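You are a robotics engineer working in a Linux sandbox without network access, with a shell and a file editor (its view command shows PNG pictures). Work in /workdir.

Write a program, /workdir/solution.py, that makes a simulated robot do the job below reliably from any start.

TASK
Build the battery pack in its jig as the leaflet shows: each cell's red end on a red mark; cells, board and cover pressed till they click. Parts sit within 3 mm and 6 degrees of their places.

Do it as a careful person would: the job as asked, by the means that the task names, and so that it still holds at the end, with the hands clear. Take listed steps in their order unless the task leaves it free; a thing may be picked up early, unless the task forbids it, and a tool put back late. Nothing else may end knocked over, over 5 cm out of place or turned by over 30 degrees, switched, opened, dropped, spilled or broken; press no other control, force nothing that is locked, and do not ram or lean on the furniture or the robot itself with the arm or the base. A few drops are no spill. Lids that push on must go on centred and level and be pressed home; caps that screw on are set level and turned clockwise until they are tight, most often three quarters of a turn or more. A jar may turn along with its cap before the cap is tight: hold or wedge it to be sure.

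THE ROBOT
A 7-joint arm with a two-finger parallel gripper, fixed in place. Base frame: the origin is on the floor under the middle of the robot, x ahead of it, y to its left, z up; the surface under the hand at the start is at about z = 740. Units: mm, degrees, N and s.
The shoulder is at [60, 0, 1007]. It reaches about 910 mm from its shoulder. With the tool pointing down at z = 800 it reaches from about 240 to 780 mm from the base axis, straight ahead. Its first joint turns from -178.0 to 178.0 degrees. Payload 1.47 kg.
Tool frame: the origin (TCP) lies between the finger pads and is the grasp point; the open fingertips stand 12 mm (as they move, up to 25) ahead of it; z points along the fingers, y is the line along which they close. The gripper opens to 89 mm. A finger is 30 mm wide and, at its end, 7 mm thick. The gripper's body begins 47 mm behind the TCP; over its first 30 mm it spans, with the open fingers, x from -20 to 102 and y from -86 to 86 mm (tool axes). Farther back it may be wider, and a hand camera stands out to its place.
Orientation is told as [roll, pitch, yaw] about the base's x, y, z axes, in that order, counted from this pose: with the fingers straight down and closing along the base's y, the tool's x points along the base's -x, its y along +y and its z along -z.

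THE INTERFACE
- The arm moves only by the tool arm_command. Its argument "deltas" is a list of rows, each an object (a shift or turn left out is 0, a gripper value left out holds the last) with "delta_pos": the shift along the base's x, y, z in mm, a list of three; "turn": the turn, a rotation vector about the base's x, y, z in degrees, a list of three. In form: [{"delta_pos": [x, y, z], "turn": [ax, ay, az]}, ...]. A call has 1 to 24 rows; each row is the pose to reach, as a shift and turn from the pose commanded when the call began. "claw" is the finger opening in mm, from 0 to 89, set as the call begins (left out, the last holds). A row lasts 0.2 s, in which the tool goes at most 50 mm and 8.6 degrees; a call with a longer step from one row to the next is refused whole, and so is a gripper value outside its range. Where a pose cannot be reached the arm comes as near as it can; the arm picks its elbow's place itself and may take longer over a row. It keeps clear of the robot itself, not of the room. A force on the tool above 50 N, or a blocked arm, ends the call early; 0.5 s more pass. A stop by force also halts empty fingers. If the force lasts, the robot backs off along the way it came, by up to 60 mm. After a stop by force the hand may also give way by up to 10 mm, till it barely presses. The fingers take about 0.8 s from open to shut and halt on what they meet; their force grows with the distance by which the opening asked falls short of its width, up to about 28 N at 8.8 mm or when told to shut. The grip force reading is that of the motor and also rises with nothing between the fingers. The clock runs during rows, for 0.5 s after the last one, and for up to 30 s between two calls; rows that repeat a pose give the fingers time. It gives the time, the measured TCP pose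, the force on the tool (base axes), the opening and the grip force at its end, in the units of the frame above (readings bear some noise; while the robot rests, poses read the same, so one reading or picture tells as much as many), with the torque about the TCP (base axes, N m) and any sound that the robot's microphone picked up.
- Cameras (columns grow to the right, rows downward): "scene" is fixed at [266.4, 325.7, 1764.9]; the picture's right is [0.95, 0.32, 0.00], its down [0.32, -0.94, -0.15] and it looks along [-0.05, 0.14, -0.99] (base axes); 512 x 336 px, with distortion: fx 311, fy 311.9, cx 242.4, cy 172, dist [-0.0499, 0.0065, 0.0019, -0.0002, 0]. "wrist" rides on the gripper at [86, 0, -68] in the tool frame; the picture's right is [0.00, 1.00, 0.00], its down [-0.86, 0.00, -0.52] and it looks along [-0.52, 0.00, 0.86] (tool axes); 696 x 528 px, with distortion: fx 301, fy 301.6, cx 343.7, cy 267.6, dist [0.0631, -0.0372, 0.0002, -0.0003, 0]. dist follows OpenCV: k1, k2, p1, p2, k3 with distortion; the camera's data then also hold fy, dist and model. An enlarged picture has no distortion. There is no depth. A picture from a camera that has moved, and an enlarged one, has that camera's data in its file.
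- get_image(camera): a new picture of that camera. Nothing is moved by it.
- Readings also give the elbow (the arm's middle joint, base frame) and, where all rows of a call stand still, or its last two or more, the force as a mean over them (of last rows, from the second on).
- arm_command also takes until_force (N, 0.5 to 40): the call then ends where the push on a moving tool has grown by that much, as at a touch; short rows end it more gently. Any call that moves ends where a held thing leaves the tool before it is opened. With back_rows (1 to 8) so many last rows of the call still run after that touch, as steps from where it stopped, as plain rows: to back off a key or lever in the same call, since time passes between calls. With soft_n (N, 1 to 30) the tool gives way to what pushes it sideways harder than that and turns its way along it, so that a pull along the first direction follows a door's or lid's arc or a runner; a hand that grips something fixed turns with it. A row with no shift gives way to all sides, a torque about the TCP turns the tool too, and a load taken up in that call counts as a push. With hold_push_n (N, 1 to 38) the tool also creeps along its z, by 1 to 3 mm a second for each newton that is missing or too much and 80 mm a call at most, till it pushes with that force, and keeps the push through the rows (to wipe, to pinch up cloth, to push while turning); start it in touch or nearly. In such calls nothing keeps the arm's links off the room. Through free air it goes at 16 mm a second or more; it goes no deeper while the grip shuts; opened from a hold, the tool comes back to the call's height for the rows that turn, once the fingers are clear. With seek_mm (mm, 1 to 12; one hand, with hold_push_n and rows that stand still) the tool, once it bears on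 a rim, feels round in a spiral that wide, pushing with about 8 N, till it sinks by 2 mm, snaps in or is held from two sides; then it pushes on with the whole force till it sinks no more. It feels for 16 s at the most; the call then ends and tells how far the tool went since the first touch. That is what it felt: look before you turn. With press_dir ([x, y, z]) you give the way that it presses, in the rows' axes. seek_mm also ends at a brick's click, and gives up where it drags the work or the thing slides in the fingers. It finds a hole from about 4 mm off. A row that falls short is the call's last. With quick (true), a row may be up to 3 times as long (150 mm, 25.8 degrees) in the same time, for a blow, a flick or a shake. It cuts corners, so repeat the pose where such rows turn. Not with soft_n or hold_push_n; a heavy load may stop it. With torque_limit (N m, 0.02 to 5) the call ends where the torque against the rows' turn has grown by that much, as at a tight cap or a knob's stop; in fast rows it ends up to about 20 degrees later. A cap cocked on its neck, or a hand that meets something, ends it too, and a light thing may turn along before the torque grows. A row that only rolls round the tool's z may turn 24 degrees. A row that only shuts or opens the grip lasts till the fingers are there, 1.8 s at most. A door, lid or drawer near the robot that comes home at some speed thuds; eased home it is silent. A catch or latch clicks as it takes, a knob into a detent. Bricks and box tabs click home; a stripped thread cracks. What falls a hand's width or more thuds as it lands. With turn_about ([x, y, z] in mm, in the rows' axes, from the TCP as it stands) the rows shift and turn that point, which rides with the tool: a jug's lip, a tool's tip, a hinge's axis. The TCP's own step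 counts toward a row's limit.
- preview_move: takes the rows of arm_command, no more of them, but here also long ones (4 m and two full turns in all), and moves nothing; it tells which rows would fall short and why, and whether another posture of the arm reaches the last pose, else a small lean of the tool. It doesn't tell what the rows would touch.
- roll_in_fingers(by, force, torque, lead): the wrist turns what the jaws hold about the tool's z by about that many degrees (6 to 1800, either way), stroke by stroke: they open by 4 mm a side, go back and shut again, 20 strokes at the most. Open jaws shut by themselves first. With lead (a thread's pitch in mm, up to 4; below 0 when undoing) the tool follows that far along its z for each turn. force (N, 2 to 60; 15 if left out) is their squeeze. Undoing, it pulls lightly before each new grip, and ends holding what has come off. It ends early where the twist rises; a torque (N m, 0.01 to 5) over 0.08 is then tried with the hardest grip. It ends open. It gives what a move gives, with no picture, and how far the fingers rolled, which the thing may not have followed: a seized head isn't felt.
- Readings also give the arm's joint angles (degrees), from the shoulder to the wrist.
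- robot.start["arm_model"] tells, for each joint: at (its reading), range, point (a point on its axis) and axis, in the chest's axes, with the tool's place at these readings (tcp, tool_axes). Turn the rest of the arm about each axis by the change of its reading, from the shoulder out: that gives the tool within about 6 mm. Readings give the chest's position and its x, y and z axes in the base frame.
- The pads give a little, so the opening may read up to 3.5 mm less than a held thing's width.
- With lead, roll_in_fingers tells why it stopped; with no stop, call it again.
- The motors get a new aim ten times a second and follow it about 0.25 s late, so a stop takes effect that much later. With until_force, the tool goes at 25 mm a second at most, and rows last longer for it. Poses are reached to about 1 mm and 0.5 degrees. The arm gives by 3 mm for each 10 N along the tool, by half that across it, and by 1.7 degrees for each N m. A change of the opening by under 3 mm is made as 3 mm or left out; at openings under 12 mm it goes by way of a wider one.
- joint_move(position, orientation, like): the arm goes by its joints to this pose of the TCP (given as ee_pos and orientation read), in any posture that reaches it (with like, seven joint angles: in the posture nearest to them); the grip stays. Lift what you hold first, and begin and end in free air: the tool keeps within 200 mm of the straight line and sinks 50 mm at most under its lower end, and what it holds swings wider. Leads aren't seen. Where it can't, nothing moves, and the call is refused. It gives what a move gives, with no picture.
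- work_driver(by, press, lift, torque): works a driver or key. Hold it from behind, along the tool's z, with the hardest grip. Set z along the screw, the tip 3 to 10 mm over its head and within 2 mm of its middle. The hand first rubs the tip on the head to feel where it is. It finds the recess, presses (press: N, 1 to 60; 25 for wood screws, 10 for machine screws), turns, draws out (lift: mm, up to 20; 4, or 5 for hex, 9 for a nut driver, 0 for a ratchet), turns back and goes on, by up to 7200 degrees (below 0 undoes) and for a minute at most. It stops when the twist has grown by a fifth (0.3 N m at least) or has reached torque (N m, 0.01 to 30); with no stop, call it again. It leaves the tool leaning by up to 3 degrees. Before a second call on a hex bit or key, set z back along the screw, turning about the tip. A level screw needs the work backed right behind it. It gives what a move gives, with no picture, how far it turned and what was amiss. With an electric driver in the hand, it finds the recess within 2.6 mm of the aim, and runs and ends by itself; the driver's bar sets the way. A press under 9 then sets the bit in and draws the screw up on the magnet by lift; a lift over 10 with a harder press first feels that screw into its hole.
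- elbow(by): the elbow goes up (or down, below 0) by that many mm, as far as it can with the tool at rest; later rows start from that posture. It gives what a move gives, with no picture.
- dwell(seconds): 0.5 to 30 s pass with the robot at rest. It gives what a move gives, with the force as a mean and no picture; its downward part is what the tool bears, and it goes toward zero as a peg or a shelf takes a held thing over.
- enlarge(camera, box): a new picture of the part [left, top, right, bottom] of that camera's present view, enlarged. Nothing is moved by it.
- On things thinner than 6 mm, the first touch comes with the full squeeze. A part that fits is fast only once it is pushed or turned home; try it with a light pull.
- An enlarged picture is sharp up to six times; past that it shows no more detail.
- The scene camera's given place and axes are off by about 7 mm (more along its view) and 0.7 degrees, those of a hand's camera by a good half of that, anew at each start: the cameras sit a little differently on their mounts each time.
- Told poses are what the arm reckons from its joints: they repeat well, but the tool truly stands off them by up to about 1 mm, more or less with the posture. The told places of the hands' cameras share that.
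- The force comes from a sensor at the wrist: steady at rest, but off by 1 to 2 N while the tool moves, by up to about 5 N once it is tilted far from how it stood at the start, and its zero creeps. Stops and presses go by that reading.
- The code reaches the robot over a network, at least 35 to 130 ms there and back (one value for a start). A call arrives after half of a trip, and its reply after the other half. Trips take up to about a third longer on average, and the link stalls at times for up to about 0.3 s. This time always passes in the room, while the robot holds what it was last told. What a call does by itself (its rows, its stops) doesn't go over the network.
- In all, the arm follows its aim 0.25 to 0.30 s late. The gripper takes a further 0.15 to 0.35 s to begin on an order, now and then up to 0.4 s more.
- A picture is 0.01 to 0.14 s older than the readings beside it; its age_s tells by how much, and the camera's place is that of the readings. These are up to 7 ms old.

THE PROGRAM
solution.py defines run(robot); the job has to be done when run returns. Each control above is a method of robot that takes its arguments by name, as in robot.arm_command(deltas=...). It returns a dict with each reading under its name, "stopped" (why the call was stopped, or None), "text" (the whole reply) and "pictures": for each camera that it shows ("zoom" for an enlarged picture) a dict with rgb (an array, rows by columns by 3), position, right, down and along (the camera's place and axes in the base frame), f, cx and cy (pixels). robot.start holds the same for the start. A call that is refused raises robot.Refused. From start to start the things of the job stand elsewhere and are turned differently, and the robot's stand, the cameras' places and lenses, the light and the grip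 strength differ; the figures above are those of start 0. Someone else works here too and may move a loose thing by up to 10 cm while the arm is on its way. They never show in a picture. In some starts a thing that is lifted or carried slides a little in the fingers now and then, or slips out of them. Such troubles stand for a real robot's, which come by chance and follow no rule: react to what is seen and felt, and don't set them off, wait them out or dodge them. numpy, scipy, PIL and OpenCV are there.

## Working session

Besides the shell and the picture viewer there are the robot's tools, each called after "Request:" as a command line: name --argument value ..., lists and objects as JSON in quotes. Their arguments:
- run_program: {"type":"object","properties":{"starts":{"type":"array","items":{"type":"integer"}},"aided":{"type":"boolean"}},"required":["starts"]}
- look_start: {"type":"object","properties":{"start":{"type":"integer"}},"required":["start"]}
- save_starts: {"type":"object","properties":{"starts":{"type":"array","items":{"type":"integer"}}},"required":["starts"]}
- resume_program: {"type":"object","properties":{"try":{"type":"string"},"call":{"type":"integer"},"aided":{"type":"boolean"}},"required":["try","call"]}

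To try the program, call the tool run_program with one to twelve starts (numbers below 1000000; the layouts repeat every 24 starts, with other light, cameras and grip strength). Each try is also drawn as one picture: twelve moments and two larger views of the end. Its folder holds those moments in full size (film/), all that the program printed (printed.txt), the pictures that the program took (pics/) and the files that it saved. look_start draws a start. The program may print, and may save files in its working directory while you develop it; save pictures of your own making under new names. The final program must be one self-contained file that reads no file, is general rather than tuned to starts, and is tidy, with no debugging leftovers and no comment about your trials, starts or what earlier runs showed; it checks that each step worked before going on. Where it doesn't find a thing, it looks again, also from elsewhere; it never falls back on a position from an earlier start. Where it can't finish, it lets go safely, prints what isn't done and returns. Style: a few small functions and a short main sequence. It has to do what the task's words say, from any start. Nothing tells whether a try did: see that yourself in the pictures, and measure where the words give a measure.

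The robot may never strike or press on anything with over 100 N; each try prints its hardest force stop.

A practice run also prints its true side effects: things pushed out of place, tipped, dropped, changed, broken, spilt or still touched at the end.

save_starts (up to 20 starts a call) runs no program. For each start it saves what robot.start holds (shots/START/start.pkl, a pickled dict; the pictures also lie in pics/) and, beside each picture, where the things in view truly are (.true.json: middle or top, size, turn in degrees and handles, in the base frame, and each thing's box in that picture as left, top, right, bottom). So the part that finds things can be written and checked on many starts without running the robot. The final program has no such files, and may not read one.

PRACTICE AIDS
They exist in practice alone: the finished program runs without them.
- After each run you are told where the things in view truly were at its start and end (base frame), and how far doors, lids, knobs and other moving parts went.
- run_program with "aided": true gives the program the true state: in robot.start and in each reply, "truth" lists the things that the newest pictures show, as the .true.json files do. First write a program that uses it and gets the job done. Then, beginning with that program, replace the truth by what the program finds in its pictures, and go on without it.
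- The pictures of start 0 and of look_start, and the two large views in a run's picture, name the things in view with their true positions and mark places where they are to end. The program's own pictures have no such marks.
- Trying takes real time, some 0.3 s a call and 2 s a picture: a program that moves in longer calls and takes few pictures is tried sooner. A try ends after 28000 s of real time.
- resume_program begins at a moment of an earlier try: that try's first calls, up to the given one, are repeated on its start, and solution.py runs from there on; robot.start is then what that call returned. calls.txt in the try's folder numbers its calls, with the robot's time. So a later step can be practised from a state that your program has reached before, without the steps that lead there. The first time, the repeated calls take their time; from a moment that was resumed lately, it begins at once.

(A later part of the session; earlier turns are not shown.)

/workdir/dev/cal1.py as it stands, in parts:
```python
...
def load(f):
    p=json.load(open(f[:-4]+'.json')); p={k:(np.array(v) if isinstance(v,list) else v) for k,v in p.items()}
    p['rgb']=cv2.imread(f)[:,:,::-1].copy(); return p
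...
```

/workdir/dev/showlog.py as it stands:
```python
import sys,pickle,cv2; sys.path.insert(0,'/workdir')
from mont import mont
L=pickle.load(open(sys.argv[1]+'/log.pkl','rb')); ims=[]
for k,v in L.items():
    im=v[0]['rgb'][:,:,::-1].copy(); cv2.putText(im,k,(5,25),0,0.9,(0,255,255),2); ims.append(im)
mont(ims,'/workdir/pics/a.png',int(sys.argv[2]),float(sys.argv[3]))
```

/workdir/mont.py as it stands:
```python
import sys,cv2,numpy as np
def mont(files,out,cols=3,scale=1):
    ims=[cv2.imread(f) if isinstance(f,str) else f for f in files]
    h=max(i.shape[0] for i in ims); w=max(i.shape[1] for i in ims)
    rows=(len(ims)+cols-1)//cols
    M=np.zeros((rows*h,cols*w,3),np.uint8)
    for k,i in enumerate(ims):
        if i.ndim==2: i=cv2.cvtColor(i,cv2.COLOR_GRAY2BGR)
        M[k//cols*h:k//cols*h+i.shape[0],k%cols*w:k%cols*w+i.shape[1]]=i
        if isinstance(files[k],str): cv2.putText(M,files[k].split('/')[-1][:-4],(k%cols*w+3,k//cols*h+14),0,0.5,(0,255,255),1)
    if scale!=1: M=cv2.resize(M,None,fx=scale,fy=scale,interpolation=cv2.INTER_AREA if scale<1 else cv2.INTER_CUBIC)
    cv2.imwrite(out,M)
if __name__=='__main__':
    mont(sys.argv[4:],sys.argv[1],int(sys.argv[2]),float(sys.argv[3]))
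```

```bash
cd /workdir; D=$(ls -d runs/* | tail -1); grep -E "seat|touch|press|grip0|reach|stage|down|heard|lean|block" $D/printed.txt | cut -c1-200 | sed 's/stopped in row.*/STOP/; s/ M \[[^]]*\]//' ; tail -1 $D/calls.txt; python3 dev/showlog.py $D 6 0.45
```

```text
    down 224.4 [374.5, 503.9, 776.3] [0.2, -0.2, 12.9] F [0.4, 0.0, -0.1] w 28.1 0.1 []
    grip0 230.0 [374.5, 503.8, 776.2] [0.1, -0.2, 12.7] F [0.5, -0.3, -0.3] w 21.5 27.7 []
    stage 237.1 [33.8, 459.3, 795.1] [0.1, 0.1, -0.2] F [-0.2, 1.0, 1.0] w 21.5 27.5 ['STOP
    down 243.2 [29.5, 458.2, 791.2] [0.2, 0.1, -0.1] F [0.2, 0.2, 2.1] w 26.6 0.2 ['STOP
    grip0 244.2 [29.8, 458.4, 791.2] [-0.2, 0.0, -0.3] F [0.6, 0.4, 3.1] w 21.5 27.8 []
    seat cell 250.3 [109.2, 579.0, 807.1] [-0.1, 0.2, 0.0] F [0.8, -0.2, -0.9] w 21.5 27.8 ['STOP
    grip0 253.5 [109.3, 579.1, 807.7] [-0.1, 0.1, 0.0] F [0.1, 0.0, 5.3] w 21.1 28.2 []
    touch 254.5 [109.2, 578.9, 807.8] [0.1, 0.1, -0.1] F [0.1, 0.1, 1.1] w 21.1 28.0 ['STOP
    press8 256.5 [109.0, 578.9, 807.6] [0.3, 0.1, -0.1] F [0.6, -1.3, 7.8] w 21.1 27.9 []
    press12 258.5 [109.1, 579.3, 807.6] [0.2, 0.1, -0.2] F [0.6, -2.8, 11.2] w 21.1 28.0 []
    press16 260.5 [109.1, 579.4, 807.5] [0.2, 0.1, -0.3] F [0.3, -5.9, 16.2] w 21.1 27.9 []
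    press20 262.6 [108.6, 579.4, 807.1] [0.3, 0.1, -0.4] F [0.1, -8.1, 19.7] w 21.1 27.6 []
    press26 264.6 [108.6, 579.5, 806.9] [0.4, -0.1, -0.4] F [-0.2, -11.5, 24.9] w 21.1 27.6 []
    press32 266.6 [108.6, 579.7, 806.6] [0.5, -0.1, -0.5] F [-0.7, -15.7, 31.3] w 21.1 27.6 []
    down 275.4 [205.5, 530.6, 763.4] [-0.1, 0.1, -89.0] F [0.4, 0.1, 0.3] w 81.8 0.1 []
    grip0 277.3 [205.5, 530.4, 763.5] [-0.2, 0.1, -89.0] F [0.4, 0.0, 0.1] w 64.8 28.0 []
    stage 284.2 [29.7, 451.1, 782.9] [-0.1, 0.2, -90.1] F [0.7, -0.2, 0.2] w 64.8 27.3 ['STOP
    down 292.1 [28.7, 457.7, 782.5] [0.0, 0.1, -0.2] F [0.3, -0.3, 0.9] w 27.8 0.1 ['STOP
    grip0 293.5 [28.6, 457.8, 782.7] [0.0, 0.0, -0.2] F [0.4, 0.4, 0.4] w 18.5 27.7 []
    seat cell 301.8 [177.3, 578.6, 788.0] [0.0, -0.1, 0.3] F [0.7, 0.1, 1.3] w 18.1 27.6 ['STOP
    grip0 305.5 [177.1, 578.3, 805.0] [0.0, -0.1, 0.3] F [0.5, 0.0, -0.1] w 0.0 23.1 []
    touch 307.1 [177.1, 578.4, 796.9] [0.0, -0.1, 0.3] F [0.6, -0.1, 1.3] w 0.0 22.1 ['heard:snap', 'STOP
    press8 309.1 [177.1, 578.5, 796.7] [0.0, -0.1, 0.3] F [-0.1, -3.5, 7.2] w 0.0 21.6 []
    press12 311.1 [177.1, 578.6, 796.7] [0.0, -0.1, 0.3] F [-0.7, -6.4, 12.2] w 0.0 22.0 []
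    press16 313.1 [177.2, 578.7, 796.6] [0.0, 0.0, 0.3] F [-1.1, -8.5, 15.6] w 0.0 22.3 []
    press20 315.1 [177.2, 578.8, 796.6] [0.1, 0.0, 0.3] F [-1.5, -10.6, 19.0] w 0.0 22.8 []
    press26 317.1 [177.2, 578.9, 796.5] [0.1, 0.0, 0.3] F [-2.4, -14.6, 25.9] w 0.0 21.5 []
    press32 319.1 [177.2, 578.9, 796.5] [0.1, 0.0, 0.3] F [-3.1, -18.5, 32.6] w 0.0 22.0 []
    down 331.4 [468.9, 665.4, 771.4] [10.6, 21.9, -87.2] F [0.2, 0.3, 0.5] w 25.9 0.1 ['STOP
    grip0 332.6 [468.9, 665.3, 771.3] [10.6, 21.9, -87.2] F [0.4, 0.2, -0.3] w 18.5 28.0 []
    stage 343.2 [36.6, 457.7, 786.3] [0.1, 22.2, -0.2] F [0.5, 0.2, 0.9] w 18.5 28.1 ['STOP
    down 350.6 [28.8, 457.7, 782.8] [0.0, -0.1, 0.1] F [-0.1, -0.5, 1.2] w 27.4 0.2 ['STOP
    grip0 352.1 [28.7, 458.0, 782.8] [0.0, -0.2, 0.1] F [0.3, 0.8, -0.1] w 18.5 28.1 []
    seat cell 360.5 [38.7, 583.0, 811.9] [1.2, -0.1, 0.3] F [0.4, -1.2, 1.8] w 18.1 27.7 ['STOP
    grip0 364.4 [38.5, 583.7, 804.9] [1.2, -0.1, 0.2] F [0.3, 1.8, 0.8] w 18.5 28.0 []
    touch 365.4 [38.5, 583.7, 804.9] [1.1, -0.1, 0.2] F [0.7, 0.6, 1.1] w 18.5 27.7 ['STOP
    press8 367.4 [38.0, 584.9, 803.9] [1.5, 0.0, 0.3] F [-0.3, -0.4, 7.1] w 18.5 28.2 []
    press12 369.4 [38.0, 585.3, 803.4] [1.6, 0.0, 0.3] F [-0.7, -3.2, 11.7] w 18.5 28.3 []
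    press16 371.4 [37.9, 585.7, 802.9] [1.7, -0.1, 0.1] F [-0.1, -5.3, 15.3] w 18.1 28.2 []
    press20 373.4 [37.8, 585.5, 802.6] [1.8, -0.1, -0.1] F [-0.1, -7.8, 18.9] w 18.1 28.1 []
    press26 375.4 [37.8, 585.7, 802.1] [1.9, 0.0, -0.2] F [0.0, -11.4, 24.8] w 18.1 28.0 []
    press32 377.4 [37.9, 586.3, 800.6] [1.6, -0.2, -0.4] F [-0.1, -12.4, 31.1] w 18.1 27.9 []
    down 392.3 [457.3, 448.0, 768.2] [-0.2, 0.2, 38.6] F [0.4, 0.2, 0.1] w 29.6 0.0 []
    grip0 393.7 [457.3, 448.1, 768.4] [-0.2, 0.2, 38.6] F [0.6, 0.3, 0.1] w 11.8 27.9 []
    seat board 404.6 [122.6, 595.1, 811.3] [-0.1, -0.2, -179.6] F [0.4, 0.6, 0.6] w 11.8 27.9 ['STOP
    grip0 408.1 [122.3, 594.8, 824.3] [-0.1, -0.2, -179.6] F [0.4, -0.2, -0.1] w 0.0 22.1 []
    touch 409.9 [123.1, 594.7, 814.6] [-0.1, -0.2, -179.6] F [0.4, 0.1, 0.2] w 0.0 22.4 ['STOP
    press8 411.9 [123.1, 595.0, 814.1] [-0.2, -0.3, -179.7] F [1.4, -3.2, 8.1] w 0.0 22.5 []
    press12 413.9 [122.5, 595.3, 809.3] [-0.1, -0.2, -179.6] F [0.1, -5.7, 13.1] w 0.0 22.3 ['heard:snap']
heard: snap
    down 425.2 [30.6, 370.3, 769.6] [0.4, -0.1, 0.6] F [0.5, 0.3, 0.0] w 72.5 0.1 []
    grip0 427.3 [30.6, 370.1, 769.8] [0.0, -0.1, 0.7] F [1.1, -0.4, 1.1] w 57.4 27.6 []
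    seat cover 433.6 [108.4, 595.3, 817.8] [-0.2, 0.2, 0.2] F [0.5, -0.2, 1.2] w 57.4 27.9 ['STOP
    grip0 437.4 [108.4, 594.5, 830.1] [-0.2, 0.1, 0.2] F [0.5, 0.3, 0.3] w 0.0 20.8 []
    touch 439.5 [83.4, 595.3, 817.3] [-0.3, 0.1, 0.2] F [0.5, 0.5, 0.1] w 0.0 20.3 ['STOP
    press8 441.5 [83.2, 596.8, 816.0] [0.2, -0.1, 0.2] F [0.5, -0.6, 7.5] w 0.0 20.9 []
    press12 443.5 [83.1, 597.3, 814.8] [0.3, -0.1, 0.2] F [0.2, -2.5, 11.9] w 0.0 20.0 []
    press16 445.5 [83.3, 597.8, 814.4] [0.4, -0.1, 0.2] F [0.0, -3.3, 15.9] w 0.0 20.3 []
    press20 447.5 [83.2, 599.2, 813.4] [0.6, 0.0, 0.2] F [-0.3, -3.6, 19.8] w 0.0 20.8 []
    press26 449.5 [83.3, 600.8, 812.6] [0.9, 0.1, 0.2] F [0.0, -3.2, 24.9] w 0.0 20.6 []
    press32 451.5 [83.4, 602.5, 811.8] [1.2, 0.0, 0.2] F [0.4, -5.2, 31.4] w 0.0 20.7 []
    press38 453.6 [83.6, 604.0, 811.2] [1.5, 0.0, 0.2] F [-0.2, -6.1, 37.7] w 0.0 20.5 []
287 459.4 s enlarge
```

View /workdir/pics/a.png

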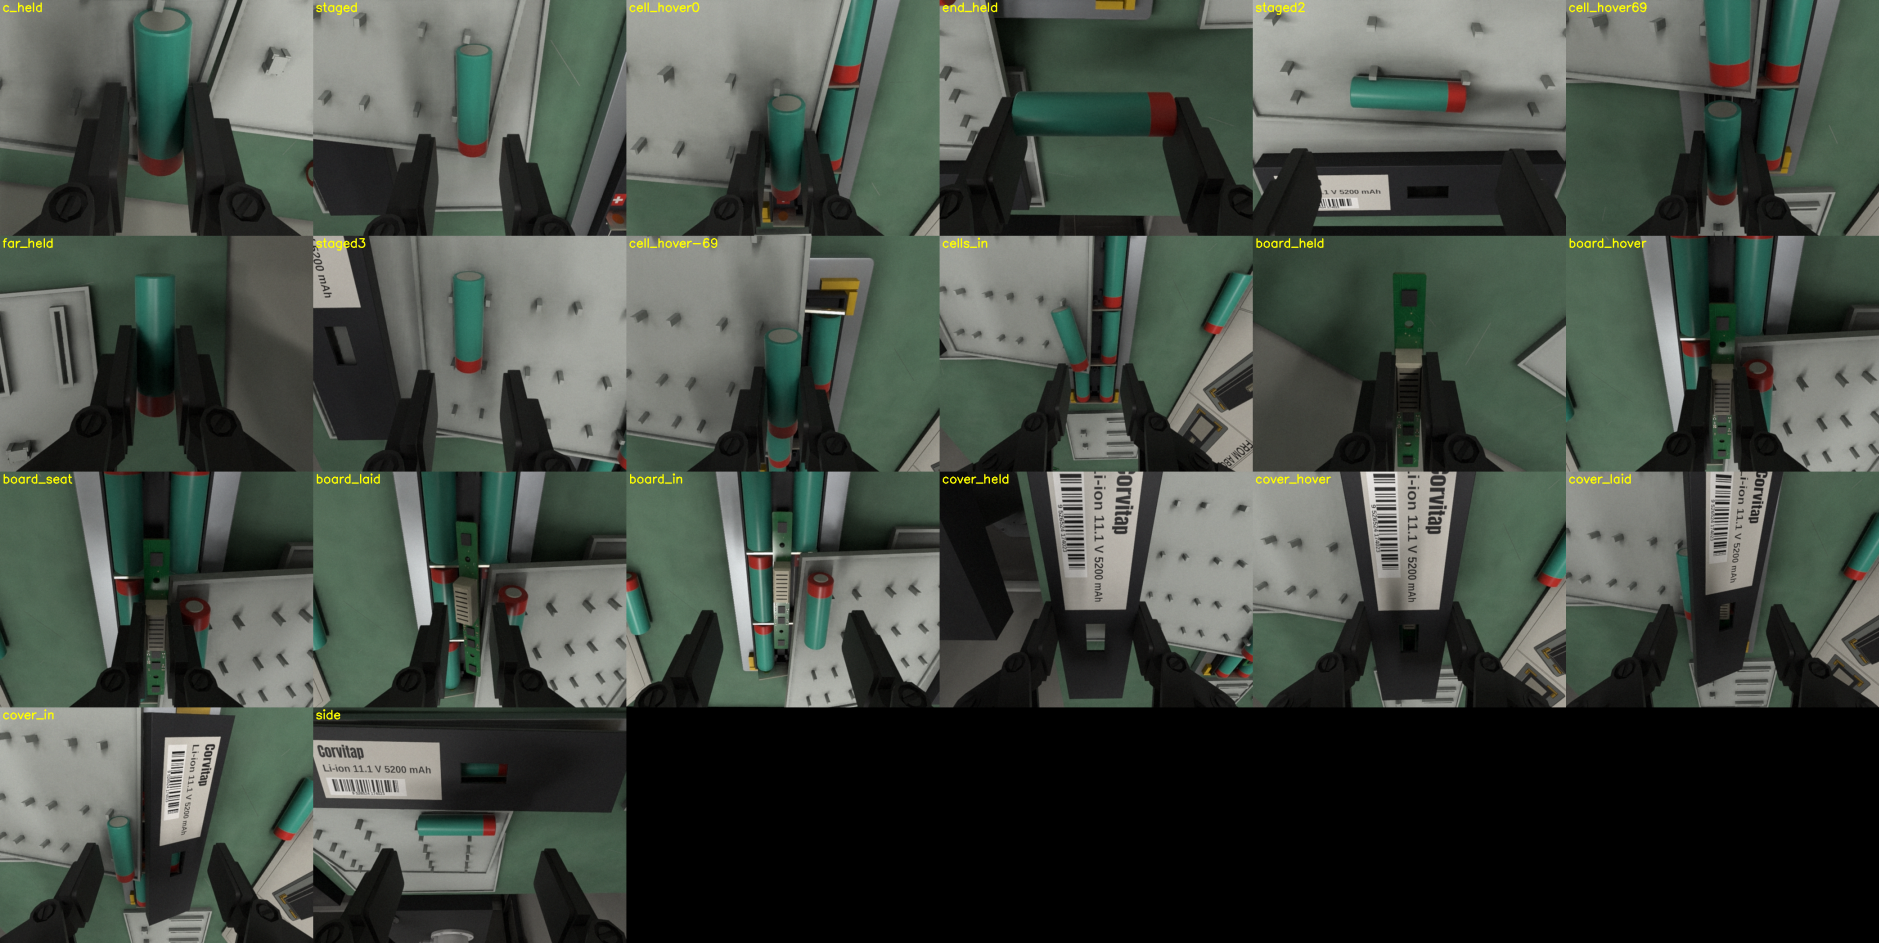

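```bash
cd /workdir; ls; ls dev runs shots | head -120; cat dev/base2.py; cat dev/cal1.py
```

```text
dev
mont.py
pics
runs
shots
solution.py
start0
dev:
base.py
base2.py
bench.py
cal1.py
grid.py
h0.npy
showlog.py
truths.py

runs:
003_start0
004_start0
005_start0
006_start0
007_start0
008_start0
009_start0
010_start0
011_start0

shots:
0
1
10
11
12
13
14
15
16
17
18
19
2
20
21
22
23
24
25
26
27
3
4
5
6
7
8
9
import numpy as np, cv2, pickle
from scipy.spatial.transform import Rotation as Rot
np.set_printoptions(precision=2,suppress=True,linewidth=200)
R0=np.diag([-1.,1.,-1.])
KNOWN={'t','ee_pos','orientation','force','moment','gripper_width','grip_force','stopped','text','pictures','truth','joint angles','elbow','chest position','chest axes',"joints allow a turn about the tool's z of"}
def ori(yaw,pitch=0,roll=0):
    return Rot.from_euler('xyz',[roll,pitch,yaw],degrees=True).as_matrix()@R0
def ax(yaw):
    a=np.radians(yaw); return np.array([np.cos(a),np.sin(a),0]),np.array([-np.sin(a),np.cos(a),0]),np.array([0,0,1.])
def tip(w): return np.interp(w,[0,6,13,25,30,40,57,70,89],[24.8,25.2,25.5,25.5,25.2,24.4,22,19,12.2])
class Arm:
    def __init__(s,robot):
        s.r=robot; s.last=robot.start; s.cp=s.p; s.cR=s.R
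    @property
    def p(s): return np.array(s.last['ee_pos'],float)
    @property
    def R(s):
        o=s.last['orientation']; return ori(o[2],o[1],o[0])
    def show(s,tag):
        l=s.last
        print('   ',tag,l['t'],l['ee_pos'],l['orientation'],'F',l['force'],'M',l['moment'],'w',l['gripper_width'],l['grip_force'], [k[:40]+':'+str(v)[:40] for k,v in l.items() if k not in KNOWN and k not in ('mean force','stops so far')])
    def move(s,p,R=None,step=40,astep=8,hold=0,tag='',**kw):
        R=s.cR if R is None else R
        for _ in range(9):
            d=np.array(p,float)-s.cp
            w=np.degrees(Rot.from_matrix(R@s.cR.T).as_rotvec())
            n=max(1,int(np.ceil(max(np.linalg.norm(d)/step,np.linalg.norm(w)/astep))))
            m=min(n,24-hold)
            rows=[{'delta_pos':(d*k/n).tolist(),'turn':(w*k/n).tolist()} for k in range(1,m+1)]
            rows+=[rows[-1]]*hold
            r=s.last=s.r.arm_command(deltas=rows,**kw); s.show(tag)
            if r['stopped'] or 'hold_push_n' in kw or np.linalg.norm(s.cp+d*m/n-s.p)>3:
                if r['stopped'] and "row's line" in r['stopped']:
                    u=d/np.linalg.norm(d); s.cp=s.cp+u*((s.p-s.cp)@u)
                else: s.cp=s.p; s.cR=s.R
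                return r
            s.cp=s.cp+d*m/n; s.cR=Rot.from_rotvec(np.radians(w*m/n)).as_matrix()@s.cR
            if np.linalg.norm(r['force'])<2.5:
                s.cp=s.cp+0.3*(s.p-s.cp); s.cR=Rot.from_rotvec(0.3*Rot.from_matrix(s.R@s.cR.T).as_rotvec()).as_matrix()@s.cR
            if m==n: return r
    def grip(s,w,n=1):
        s.last=s.r.arm_command(deltas=[{'delta_pos':[0,0,0]}]*n,claw=w); s.show('grip%g'%w)
    def z(s,z,**kw): return s.move([s.cp[0],s.cp[1],z],**kw)
    def zc(s,k,cx=348,cy=264):
        return s.r.enlarge(camera='wrist',box=[int(b) for b in (cx-348/k,cy-264/k,cx+348/k,cy+264/k)])['pictures']['zoom']
import pickle,cv2,numpy as np,json,glob
from scipy.optimize import least_squares
from scipy.spatial.transform import Rotation as Rot
np.set_printoptions(precision=2,suppress=True,linewidth=150)
def load(f):
    p=json.load(open(f[:-4]+'.json')); p={k:(np.array(v) if isinstance(v,list) else v) for k,v in p.items()}
    p['rgb']=cv2.imread(f)[:,:,::-1].copy(); return p
def pose(p,h):
    R=np.array([p['right'],p['down'],p['along']]).T
    return R@Rot.from_rotvec(np.radians(h[3:])).as_matrix(), p['position']+R@h[:3]
def proj(p,P,h):
    R,t=pose(p,h); c=(np.atleast_2d(P)-t)@R
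    return c[:,:2]/c[:,2:]*p['f']+[p['cx'],p['cy']]
def ray(p,uv,h):
    R,t=pose(p,h); uv=np.atleast_2d(uv)
    d=np.c_[(uv-[p['cx'],p['cy']])/p['f'],np.ones(len(uv))]@R.T
    return t,d
def onz(p,uv,z,h):
    t,d=ray(p,uv,h); return t+d*((z-t[2])/d[:,2:])
def pluses(p):
    im=p['rgb'].astype(float); r,g,b=im.transpose(2,0,1)
    red=((r>1.8*g)&(r>1.8*b)&(r>50)).astype(np.uint8)
    cs,hi=cv2.findContours(red,cv2.RETR_CCOMP,cv2.CHAIN_APPROX_NONE)
    out=[]
    for c,h in zip(cs,hi[0]):
        if h[3]>=0 and cv2.contourArea(c)>20:
            m=np.zeros(red.shape,np.uint8); cv2.drawContours(m,[c],-1,1,-1); 
            m2=cv2.dilate(m,np.ones((3,3),np.uint8))
            y,x=np.nonzero(m2); w=g[y,x]; lo=np.percentile(w,10); w=np.clip(w-lo,0,None)
            out.append([(x*w).sum()/w.sum(),(y*w).sum()/w.sum()])
    return np.array(out)
if __name__=='__main__':
    L=[l for l in pickle.load(open('runs/006_start0/log.pkl','rb')) if l[0]!='finger']
    pics=[l[2] for l in L]+[load(f'runs/005_start0/pics/{k:03d}_zoom.png') for k in (17,19,21,24,26,28)]
    h=np.zeros(6)
    print(onz(pics[3],pluses(pics[3]),746,h))
    M=onz(pics[3],pluses(pics[3]),746,h); M=M[np.lexsort((M[:,0],M[:,1]>459))]
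    obs=[]
    for i,p in enumerate(pics):
        uv=pluses(p)
        if not len(uv): continue
        W=onz(p,uv,746,h)
        for u,w in zip(uv,W):
            d=np.linalg.norm(M-w,axis=1)
            if d.min()<14: obs.append((i,d.argmin(),u))
    def res(x):
        return np.concatenate([proj(pics[i],x[6:].reshape(-1,3)[j],x[:6])[0]-u for i,j,u in obs])
    s=least_squares(res,np.r_[h,M.ravel()],loss='soft_l1',f_scale=1)
    print(s.x[:6]);M=s.x[6:].reshape(-1,3);print(M)
    print(np.linalg.norm(np.diff(M[:3],axis=0),axis=1),np.linalg.norm(np.diff(M[3:],axis=0),axis=1),np.linalg.norm(M[:3]-M[3:],axis=1), M.mean(0), np.degrees(np.arctan2(*(M[2]+M[5]-M[0]-M[3])[1::-1])))
    for i,p in enumerate(pics):
        e=[onz(p,u,M[j,2],s.x[:6])[0,:2]-M[j,:2] for k,j,u in obs if k==i]
        if e: print(i,len(e),np.median(e,0),np.std(e,0), L[i][1]['joint angles'] if i<len(L) else '')
    np.save('dev/h0.npy',s.x[:6])
```

```bash
cd /workdir; cat solution.py | sed -n '60,400p'; cat dev/truths.py; cat dev/bench.py; cat dev/grid.py; cat mont.py; cat dev/showlog.py
```

```text
        a.move([p[0],p[1],830],R); a.move(p+Z*24); shot('cell_hover%d'%bx)
        a.move(p,until_force=5,step=2,tag='seat cell'); a.grip(26); a.z(805)
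        a.grip(0); press((8,12,16,20,26,32)); a.z(830); a.grip(40)
        a.move(J+Z*80,ori(-90))
    def pick(P,R,w=28,w2=18):
        p=tcp(np.array(P),R,w2)
        a.move(p-R[:,2]*50,R,claw=w); 
        a.move(p,until_force=4,step=10,tag='down'); a.grip(0); a.z(840,step=15)
    S=np.array([29,458,753.2])
    pick(np.array([367,501.5,750.5])+ax(13)[0]*8,ori(13)); shot('c_held',2.5,340)
    place(0,8,-16.5) if False else None
    R=ori(0);a.move(S+Z*90,R); a.move(tcp(S-Z*5+X*8,R,18),until_force=3,step=5,tag='stage'); a.grip(30); a.z(830); shot('staged',2)
    pick(S-Z*4,ori(0)); place(0,0,-16.5)
    pick([205,538.5-8,743],ori(-89),82,65); shot('end_held',2,340)
    R=ori(-90);a.move(S+Z*90,R); a.move(tcp(S-Z*8-Y*8,R,65),until_force=3,step=5,tag='stage'); a.grip(80); a.z(830); shot('staged2',2)
    pick(S-Z*4,ori(0)); place(0,69,-16.5)
    a.move([400,600,860],ori(-91))
    R=Rot.from_euler('y',-10,degrees=True).as_matrix()@ori(-91,22)
    pick([473,675.3,746.3],R,26); shot('far_held',2,340)
    a.move([300,500,860]);R=ori(0,22);a.move(S+Z*100,R); a.move(tcp(S-Z*6,R,18),until_force=3,step=5,tag='stage'); a.grip(30); a.z(830); a.move(S+Z*90,ori(0)); shot('staged3',2)
    pick(S-Z*4,ori(0)); place(0,-69,-16.5)
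    a.move(J+Z*100,RJ); shot('cells_in',1.2)
    Xb=ax(-136)[0]
    a.move([400,459,860],ori(0))
    pick(np.array([466.8,458.1,743])+Xb*14,ori(44-5),30,13); shot('board_held',2,310)
    a.move([300,500,860],ori(-60)); a.move(J+Z*100,ori(-179.85))
    p=tcp(J+X*14+Z*23,a.cR,13); a.move(p+Z*14); shot('board_hover')
    a.move(p-Z*3,until_force=4,step=2,tag='seat board'); shot('board_seat');a.grip(24); a.z(825); shot('board_laid'); a.grip(0); press((8,12,16,20,26,32)); a.z(850); a.grip(70); shot('board_in')
    a.move([100,500,860],ori(-90))
    pick([30.8,370.3,748],ori(1),72,57); shot('cover_held',1.2)
    a.move(J+Z*90,RJ); p=tcp(J+Z*(11+4),RJ,57); a.move(p+Z*26); shot('cover_hover',1.2)
    a.move(p-Z*3,until_force=4,step=2,tag='seat cover'); a.grip(70); a.z(830); shot('cover_laid',1.2)
    a.grip(0); a.move(J+Z*70-X*25); press((8,12,16,20,26,32,38)); a.z(850); a.grip(80); shot('cover_in',1.2)
    a.move(J+Z*100,ori(-90,-15)); shot('side',1.5)
    pickle.dump(log,open('log.pkl','wb'))
import json
def truth(i):
    d={}
    for c in ('scene','wrist'):
        for t in json.load(open(f'/workdir/shots/{i}/pics/000_{c}.true.json'))['things']:
            if 'size' in t: d.setdefault((t['name'],tuple(t['centre'])),t)
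    return [t for k,t in sorted(d.items())]
import sys; sys.path.insert(0,'/workdir/dev')
from grid import *
from truths import truth
def projd(p,P):
    R=np.array([p['right'],p['down'],p['along']]).T; c=(P-p['position'])@R
    x,y=c[:,0]/c[:,2],c[:,1]/c[:,2]; k1,k2,p1,p2,k3=p['dist']; r2=x*x+y*y; g=1+k1*r2+k2*r2*r2
    return np.c_[(x*g+2*p1*x*y+p2*(r2+2*x*x))*p['f']+p['cx'],(y*g+p1*(r2+2*y*y)+2*p2*x*y)*p['fy']+p['cy']]
ims=[]
for i in range(24):
    s=pickle.load(open(f'/workdir/shots/{i}/start.pkl','rb')); T=truth(i)
    sh=[t for t in T if t['name']=='battery shell'][0]
    yaw=round(sh['yaw']/45)*45; X,Y,Z=ax(yaw)
    us,vs=np.meshgrid(np.arange(-300,700,3.),np.arange(950,100,-3.))
    P=us[...,None]*X+vs[...,None]*Y+740*Z
    uv=projd(s['pictures']['scene'],P.reshape(-1,3)).reshape(*us.shape,2).astype(np.float32)
    im=cv2.remap(s['pictures']['scene']['rgb'],uv[...,0],uv[...,1],cv2.INTER_LINEAR)
    r,g,b=im.astype(float).transpose(2,0,1)
    m=((g>1.15*r)&(g>1.08*b)&(g>35)).astype(np.uint8); m=cv2.morphologyEx(m,cv2.MORPH_OPEN,np.ones((3,3),np.uint8))
    n,lab,st,_=cv2.connectedComponentsWithStats(m); m=st[lab,4]*(lab>0)>300
    rows=[us[0][np.nonzero(r_)[0].max()] for r_ in m if r_.any()]; right=np.percentile(rows,70)
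    left=np.percentile([us[0][np.nonzero(r_)[0].min()] for r_ in m if r_.any()],15)
    front=np.percentile([vs[:,0][np.nonzero(r_)[0].max()] for r_ in m.T if r_.any()],30)
    o=[]
    for t in T:
        if t['name'] in('lithium cell','protection board'):
            c=np.array(t['centre']); d=right-c@X
            if d<110: o.append('%s d%.0f yaw%.0f y%.0f'%(t['name'][0],d,(t['yaw']-yaw+180)%360-180,c@Y-front))
    print(i,yaw,'left',left,'right',right,'front',front,o)
    cv2.putText(im,str(i),(5,20),0,0.7,(255,255,0),2)
    ims.append(im[:,:,::-1])
mont(ims,'/workdir/pics/a.png',6)
import sys; sys.path.insert(0,'/workdir/dev'); sys.path.insert(0,'/workdir')
from cal1 import *
from mont import mont
H=np.load('/workdir/dev/h0.npy')
def plane(p,O,U,V,ur,vr,s=10,gam=1,step=5,h=H,gain=1):
    us=np.arange(ur[0],ur[1],1/s); vs=np.arange(vr[1],vr[0],-1/s)
    uu,vv=np.meshgrid(us,vs)
    P=np.array(O)+uu[...,None]*np.array(U)+vv[...,None]*np.array(V)
    uv=proj(p,P.reshape(-1,3),h).reshape(*uu.shape,2).astype(np.float32)
    im=cv2.remap(p['rgb'],uv[...,0],uv[...,1],cv2.INTER_CUBIC)[:,:,::-1]
    im=(255*np.clip(im/255.*gain,0,1)**gam).astype(np.uint8).copy()
    if step:
      for u in np.arange(np.ceil(ur[0]/step)*step,ur[1],step):
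        x=int(round((u-ur[0])*s)); cv2.putText(im,'%g'%u,(x-8,10),0,0.35,(0,255,255),1)
        for v in np.arange(np.ceil(vr[0]/step)*step,vr[1],step):
            y=int(round((vr[1]-v)*s)); cv2.circle(im,(x,y),1,(0,255,255),-1)
      for v in np.arange(np.ceil(vr[0]/step)*step,vr[1],step):
        y=int(round((vr[1]-v)*s)); cv2.putText(im,'%g'%v,(0,y+4),0,0.35,(0,255,255),1)
    return im
def ax(yaw):
    a=np.radians(yaw); return np.array([np.cos(a),np.sin(a),0]),np.array([-np.sin(a),np.cos(a),0]),np.array([0,0,1.])
import sys,cv2,numpy as np
def mont(files,out,cols=3,scale=1):
    ims=[cv2.imread(f) if isinstance(f,str) else f for f in files]
    h=max(i.shape[0] for i in ims); w=max(i.shape[1] for i in ims)
    rows=(len(ims)+cols-1)//cols
    M=np.zeros((rows*h,cols*w,3),np.uint8)
    for k,i in enumerate(ims):
        if i.ndim==2: i=cv2.cvtColor(i,cv2.COLOR_GRAY2BGR)
        M[k//cols*h:k//cols*h+i.shape[0],k%cols*w:k%cols*w+i.shape[1]]=i
        if isinstance(files[k],str): cv2.putText(M,files[k].split('/')[-1][:-4],(k%cols*w+3,k//cols*h+14),0,0.5,(0,255,255),1)
    if scale!=1: M=cv2.resize(M,None,fx=scale,fy=scale,interpolation=cv2.INTER_AREA if scale<1 else cv2.INTER_CUBIC)
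    cv2.imwrite(out,M)
if __name__=='__main__':
    mont(sys.argv[4:],sys.argv[1],int(sys.argv[2]),float(sys.argv[3]))
import sys,pickle,cv2; sys.path.insert(0,'/workdir')
from mont import mont
L=pickle.load(open(sys.argv[1]+'/log.pkl','rb')); ims=[]
for k,v in L.items():
    im=v[0]['rgb'][:,:,::-1].copy(); cv2.putText(im,k,(5,25),0,0.9,(0,255,255),2); ims.append(im)
mont(ims,'/workdir/pics/a.png',int(sys.argv[2]),float(sys.argv[3]))
```

View /workdir/start0/pics/000_scene.png

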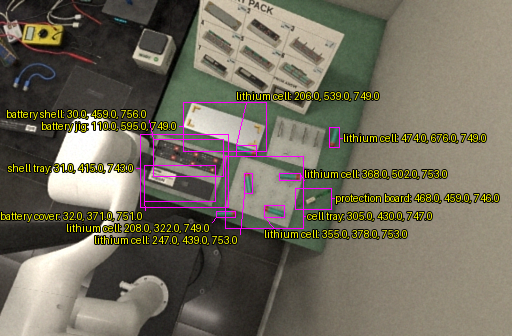

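```bash
cd /workdir; python3 dev/bench.py; python3 -c "
import json
t=json.load(open('shots/3/pics/000_scene.true.json'))
print(t.keys())
for x in t['things']: print(x)
"
```

```text
0 0 left -132.0 right 540.0 front 302.0 ['l d66 yaw-91 y374', 'p d72 yaw-136 y157']
1 -90 left -285.0 right 384.0 front 269.0 ['l d63 yaw159 y41', 'l d48 yaw-46 y119', 'p d68 yaw94 y430']
2 0 left -87.0 right 582.0 front 266.0 ['l d61 yaw-163 y84', 'p d63 yaw-148 y179']
3 0 left -171.0 right 495.0 front 287.0 ['l d70 yaw-127 y148', 'l d67 yaw-120 y89', 'p d60 yaw101 y321']
4 0 left 15.0 right 543.0 front 239.0 ['l d68 yaw177 y150', 'l d65 yaw151 y77']
5 0 left -237.0 right 435.0 front 281.0 ['l d61 yaw88 y190', 'p d98 yaw-162 y287']
6 0 left -195.0 right 462.0 front 251.0 ['l d37 yaw-178 y38', 'l d31 yaw9 y110', 'l d29 yaw-48 y183']
7 -45 left -222.0 right 447.0 front 353.0 ['l d68 yaw-110 y83', 'l d65 yaw-173 y183']
8 0 left -135.0 right 540.0 front 236.0 ['l d98 yaw-132 y75', 'l d49 yaw-62 y233', 'l d45 yaw127 y330', 'p d86 yaw20 y468']
9 0 left -234.0 right 438.0 front 287.0 ['l d66 yaw84 y106', 'p d48 yaw83 y296']
10 -90 left -72.0 right 600.0 front 206.0 ['l d74 yaw-99 y191', 'l d60 yaw-158 y278']
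11 -90 left -186.0 right 483.0 front 200.0 ['l d66 yaw-144 y33', 'l d54 yaw-33 y135']
12 0 left -162.0 right 504.0 front 287.0 ['l d80 yaw111 y102', 'l d50 yaw12 y412', 'p d101 yaw63 y235']
13 -90 left -210.0 right 465.0 front 203.0 ['l d72 yaw-158 y269', 'l d73 yaw-21 y325', 'p d100 yaw-85 y154']
14 -90 left -297.0 right 381.0 front 248.0 ['l d66 yaw-28 y94', 'l d81 yaw109 y181', 'p d75 yaw-171 y282']
15 0 left -129.0 right 531.0 front 290.0 ['l d65 yaw-176 y205', 'l d56 yaw-40 y121', 'l d40 yaw115 y352']
16 0 left -117.0 right 555.0 front 248.0 ['l d90 yaw-22 y91', 'l d69 yaw66 y177']
17 0 left -192.0 right 480.0 front 290.0 ['l d72 yaw-92 y101', 'l d38 yaw66 y228', 'p d29 yaw85 y359']
18 -90 left -273.0 right 396.0 front 227.0 ['l d68 yaw-110 y48', 'l d88 yaw163 y144', 'l d37 yaw75 y419', 'p d49 yaw89 y266']
19 -90 left -132.0 right 543.0 front 218.0 ['l d70 yaw-118 y98']
20 0 left -177.0 right 498.0 front 266.0 ['l d39 yaw-101 y353', 'p d77 yaw-36 y142']
21 0 left -192.0 right 486.0 front 302.0 ['l d92 yaw-60 y34', 'l d82 yaw-33 y130', 'l d70 yaw96 y380', 'l d63 yaw-172 y190', 'p d69 yaw7 y312']
22 -90 left -189.0 right 474.0 front 212.0 ['l d57 yaw110 y144', 'l d86 yaw-90 y172']
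23 -45 left -285.0 right 390.0 front 302.0 ['l d40 yaw98 y226', 'l d85 yaw49 y455']
dict_keys(['time_s', 'things'])
{'name': 'battery jig', 'centre': [5.0, 625.0, 749.0], 'size': [264.0, 92.0, 19.0], 'yaw': 159.0, 'tilt': 0, 'foot_top_z': [740.0, 759.0], 'box': [160, 103, 242, 170]}
{'name': 'battery shell', 'centre': [-15.0, 474.0, 756.0], 'size': [225.0, 57.0, 24.0], 'yaw': 0.0, 'tilt': 0, 'foot_top_z': [744.0, 768.0], 'box': [176, 169, 216, 196]}
{'name': 'contact plate', 'centre': [251.0, 660.0, 753.0], 'size': [2.0, 51.0, 17.0], 'yaw': -4.0, 'tilt': 0, 'foot_top_z': [744.0, 761.0]}
{'name': 'contact plate', 'centre': [292.0, 658.0, 753.0], 'size': [2.0, 51.0, 17.0], 'yaw': -4.0, 'tilt': 0, 'foot_top_z': [744.0, 761.0]}
{'name': 'protection board', 'centre': [435.0, 608.0, 746.0], 'size': [130.0, 13.0, 13.0], 'yaw': 101.0, 'tilt': 0, 'foot_top_z': [740.0, 753.0], 'box': [328, 157, 334, 197]}
{'name': 'battery cover', 'centre': [-15.0, 386.0, 751.0], 'size': [225.0, 57.0, 15.0], 'yaw': 0.0, 'tilt': 0, 'foot_top_z': [744.0, 759.0], 'box': [131, 195, 208, 224]}
{'name': 'lithium cell', 'centre': [428.0, 376.0, 749.0], 'size': [65.0, 18.0, 18.0], 'yaw': -120.0, 'tilt': 0, 'foot_top_z': [740.0, 758.0], 'box': [302, 239, 322, 258]}
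{'name': 'lithium cell', 'centre': [425.0, 435.0, 749.0], 'size': [65.0, 18.0, 18.0], 'yaw': -127.0, 'tilt': 52, 'foot_top_z': [737.0, 762.0], 'box': [306, 220, 326, 238]}
{'name': 'lithium cell', 'centre': [205.0, 430.0, 753.0], 'size': [65.0, 18.0, 18.0], 'yaw': 180.0, 'tilt': 0, 'foot_top_z': [744.0, 762.0], 'box': [233, 204, 255, 216]}
{'name': 'lithium cell', 'centre': [305.0, 430.0, 753.0], 'size': [65.0, 18.0, 18.0], 'yaw': 0.0, 'tilt': 0, 'foot_top_z': [744.0, 762.0], 'box': [265, 214, 287, 225]}
{'name': 'lithium cell', 'centre': [128.0, 470.0, 749.0], 'size': [65.0, 18.0, 18.0], 'yaw': -96.0, 'tilt': 0, 'foot_top_z': [740.0, 758.0], 'box': [216, 181, 230, 202]}
{'name': 'lithium cell', 'centre': [305.0, 482.0, 753.0], 'size': [65.0, 18.0, 18.0], 'yaw': 180.0, 'tilt': 0, 'foot_top_z': [744.0, 762.0], 'box': [269, 197, 292, 209]}
{'name': 'shell tray', 'centre': [-15.0, 430.0, 743.0], 'size': [250.0, 176.0, 7.0], 'yaw': 0.0, 'tilt': 0, 'foot_top_z': [740.0, 747.0], 'box': [127, 165, 222, 230]}
{'name': 'cell tray', 'centre': [255.0, 430.0, 747.0], 'size': [216.0, 176.0, 14.0], 'yaw': 0.0, 'tilt': 0, 'foot_top_z': [740.0, 754.0], 'box': [216, 179, 302, 254]}
```

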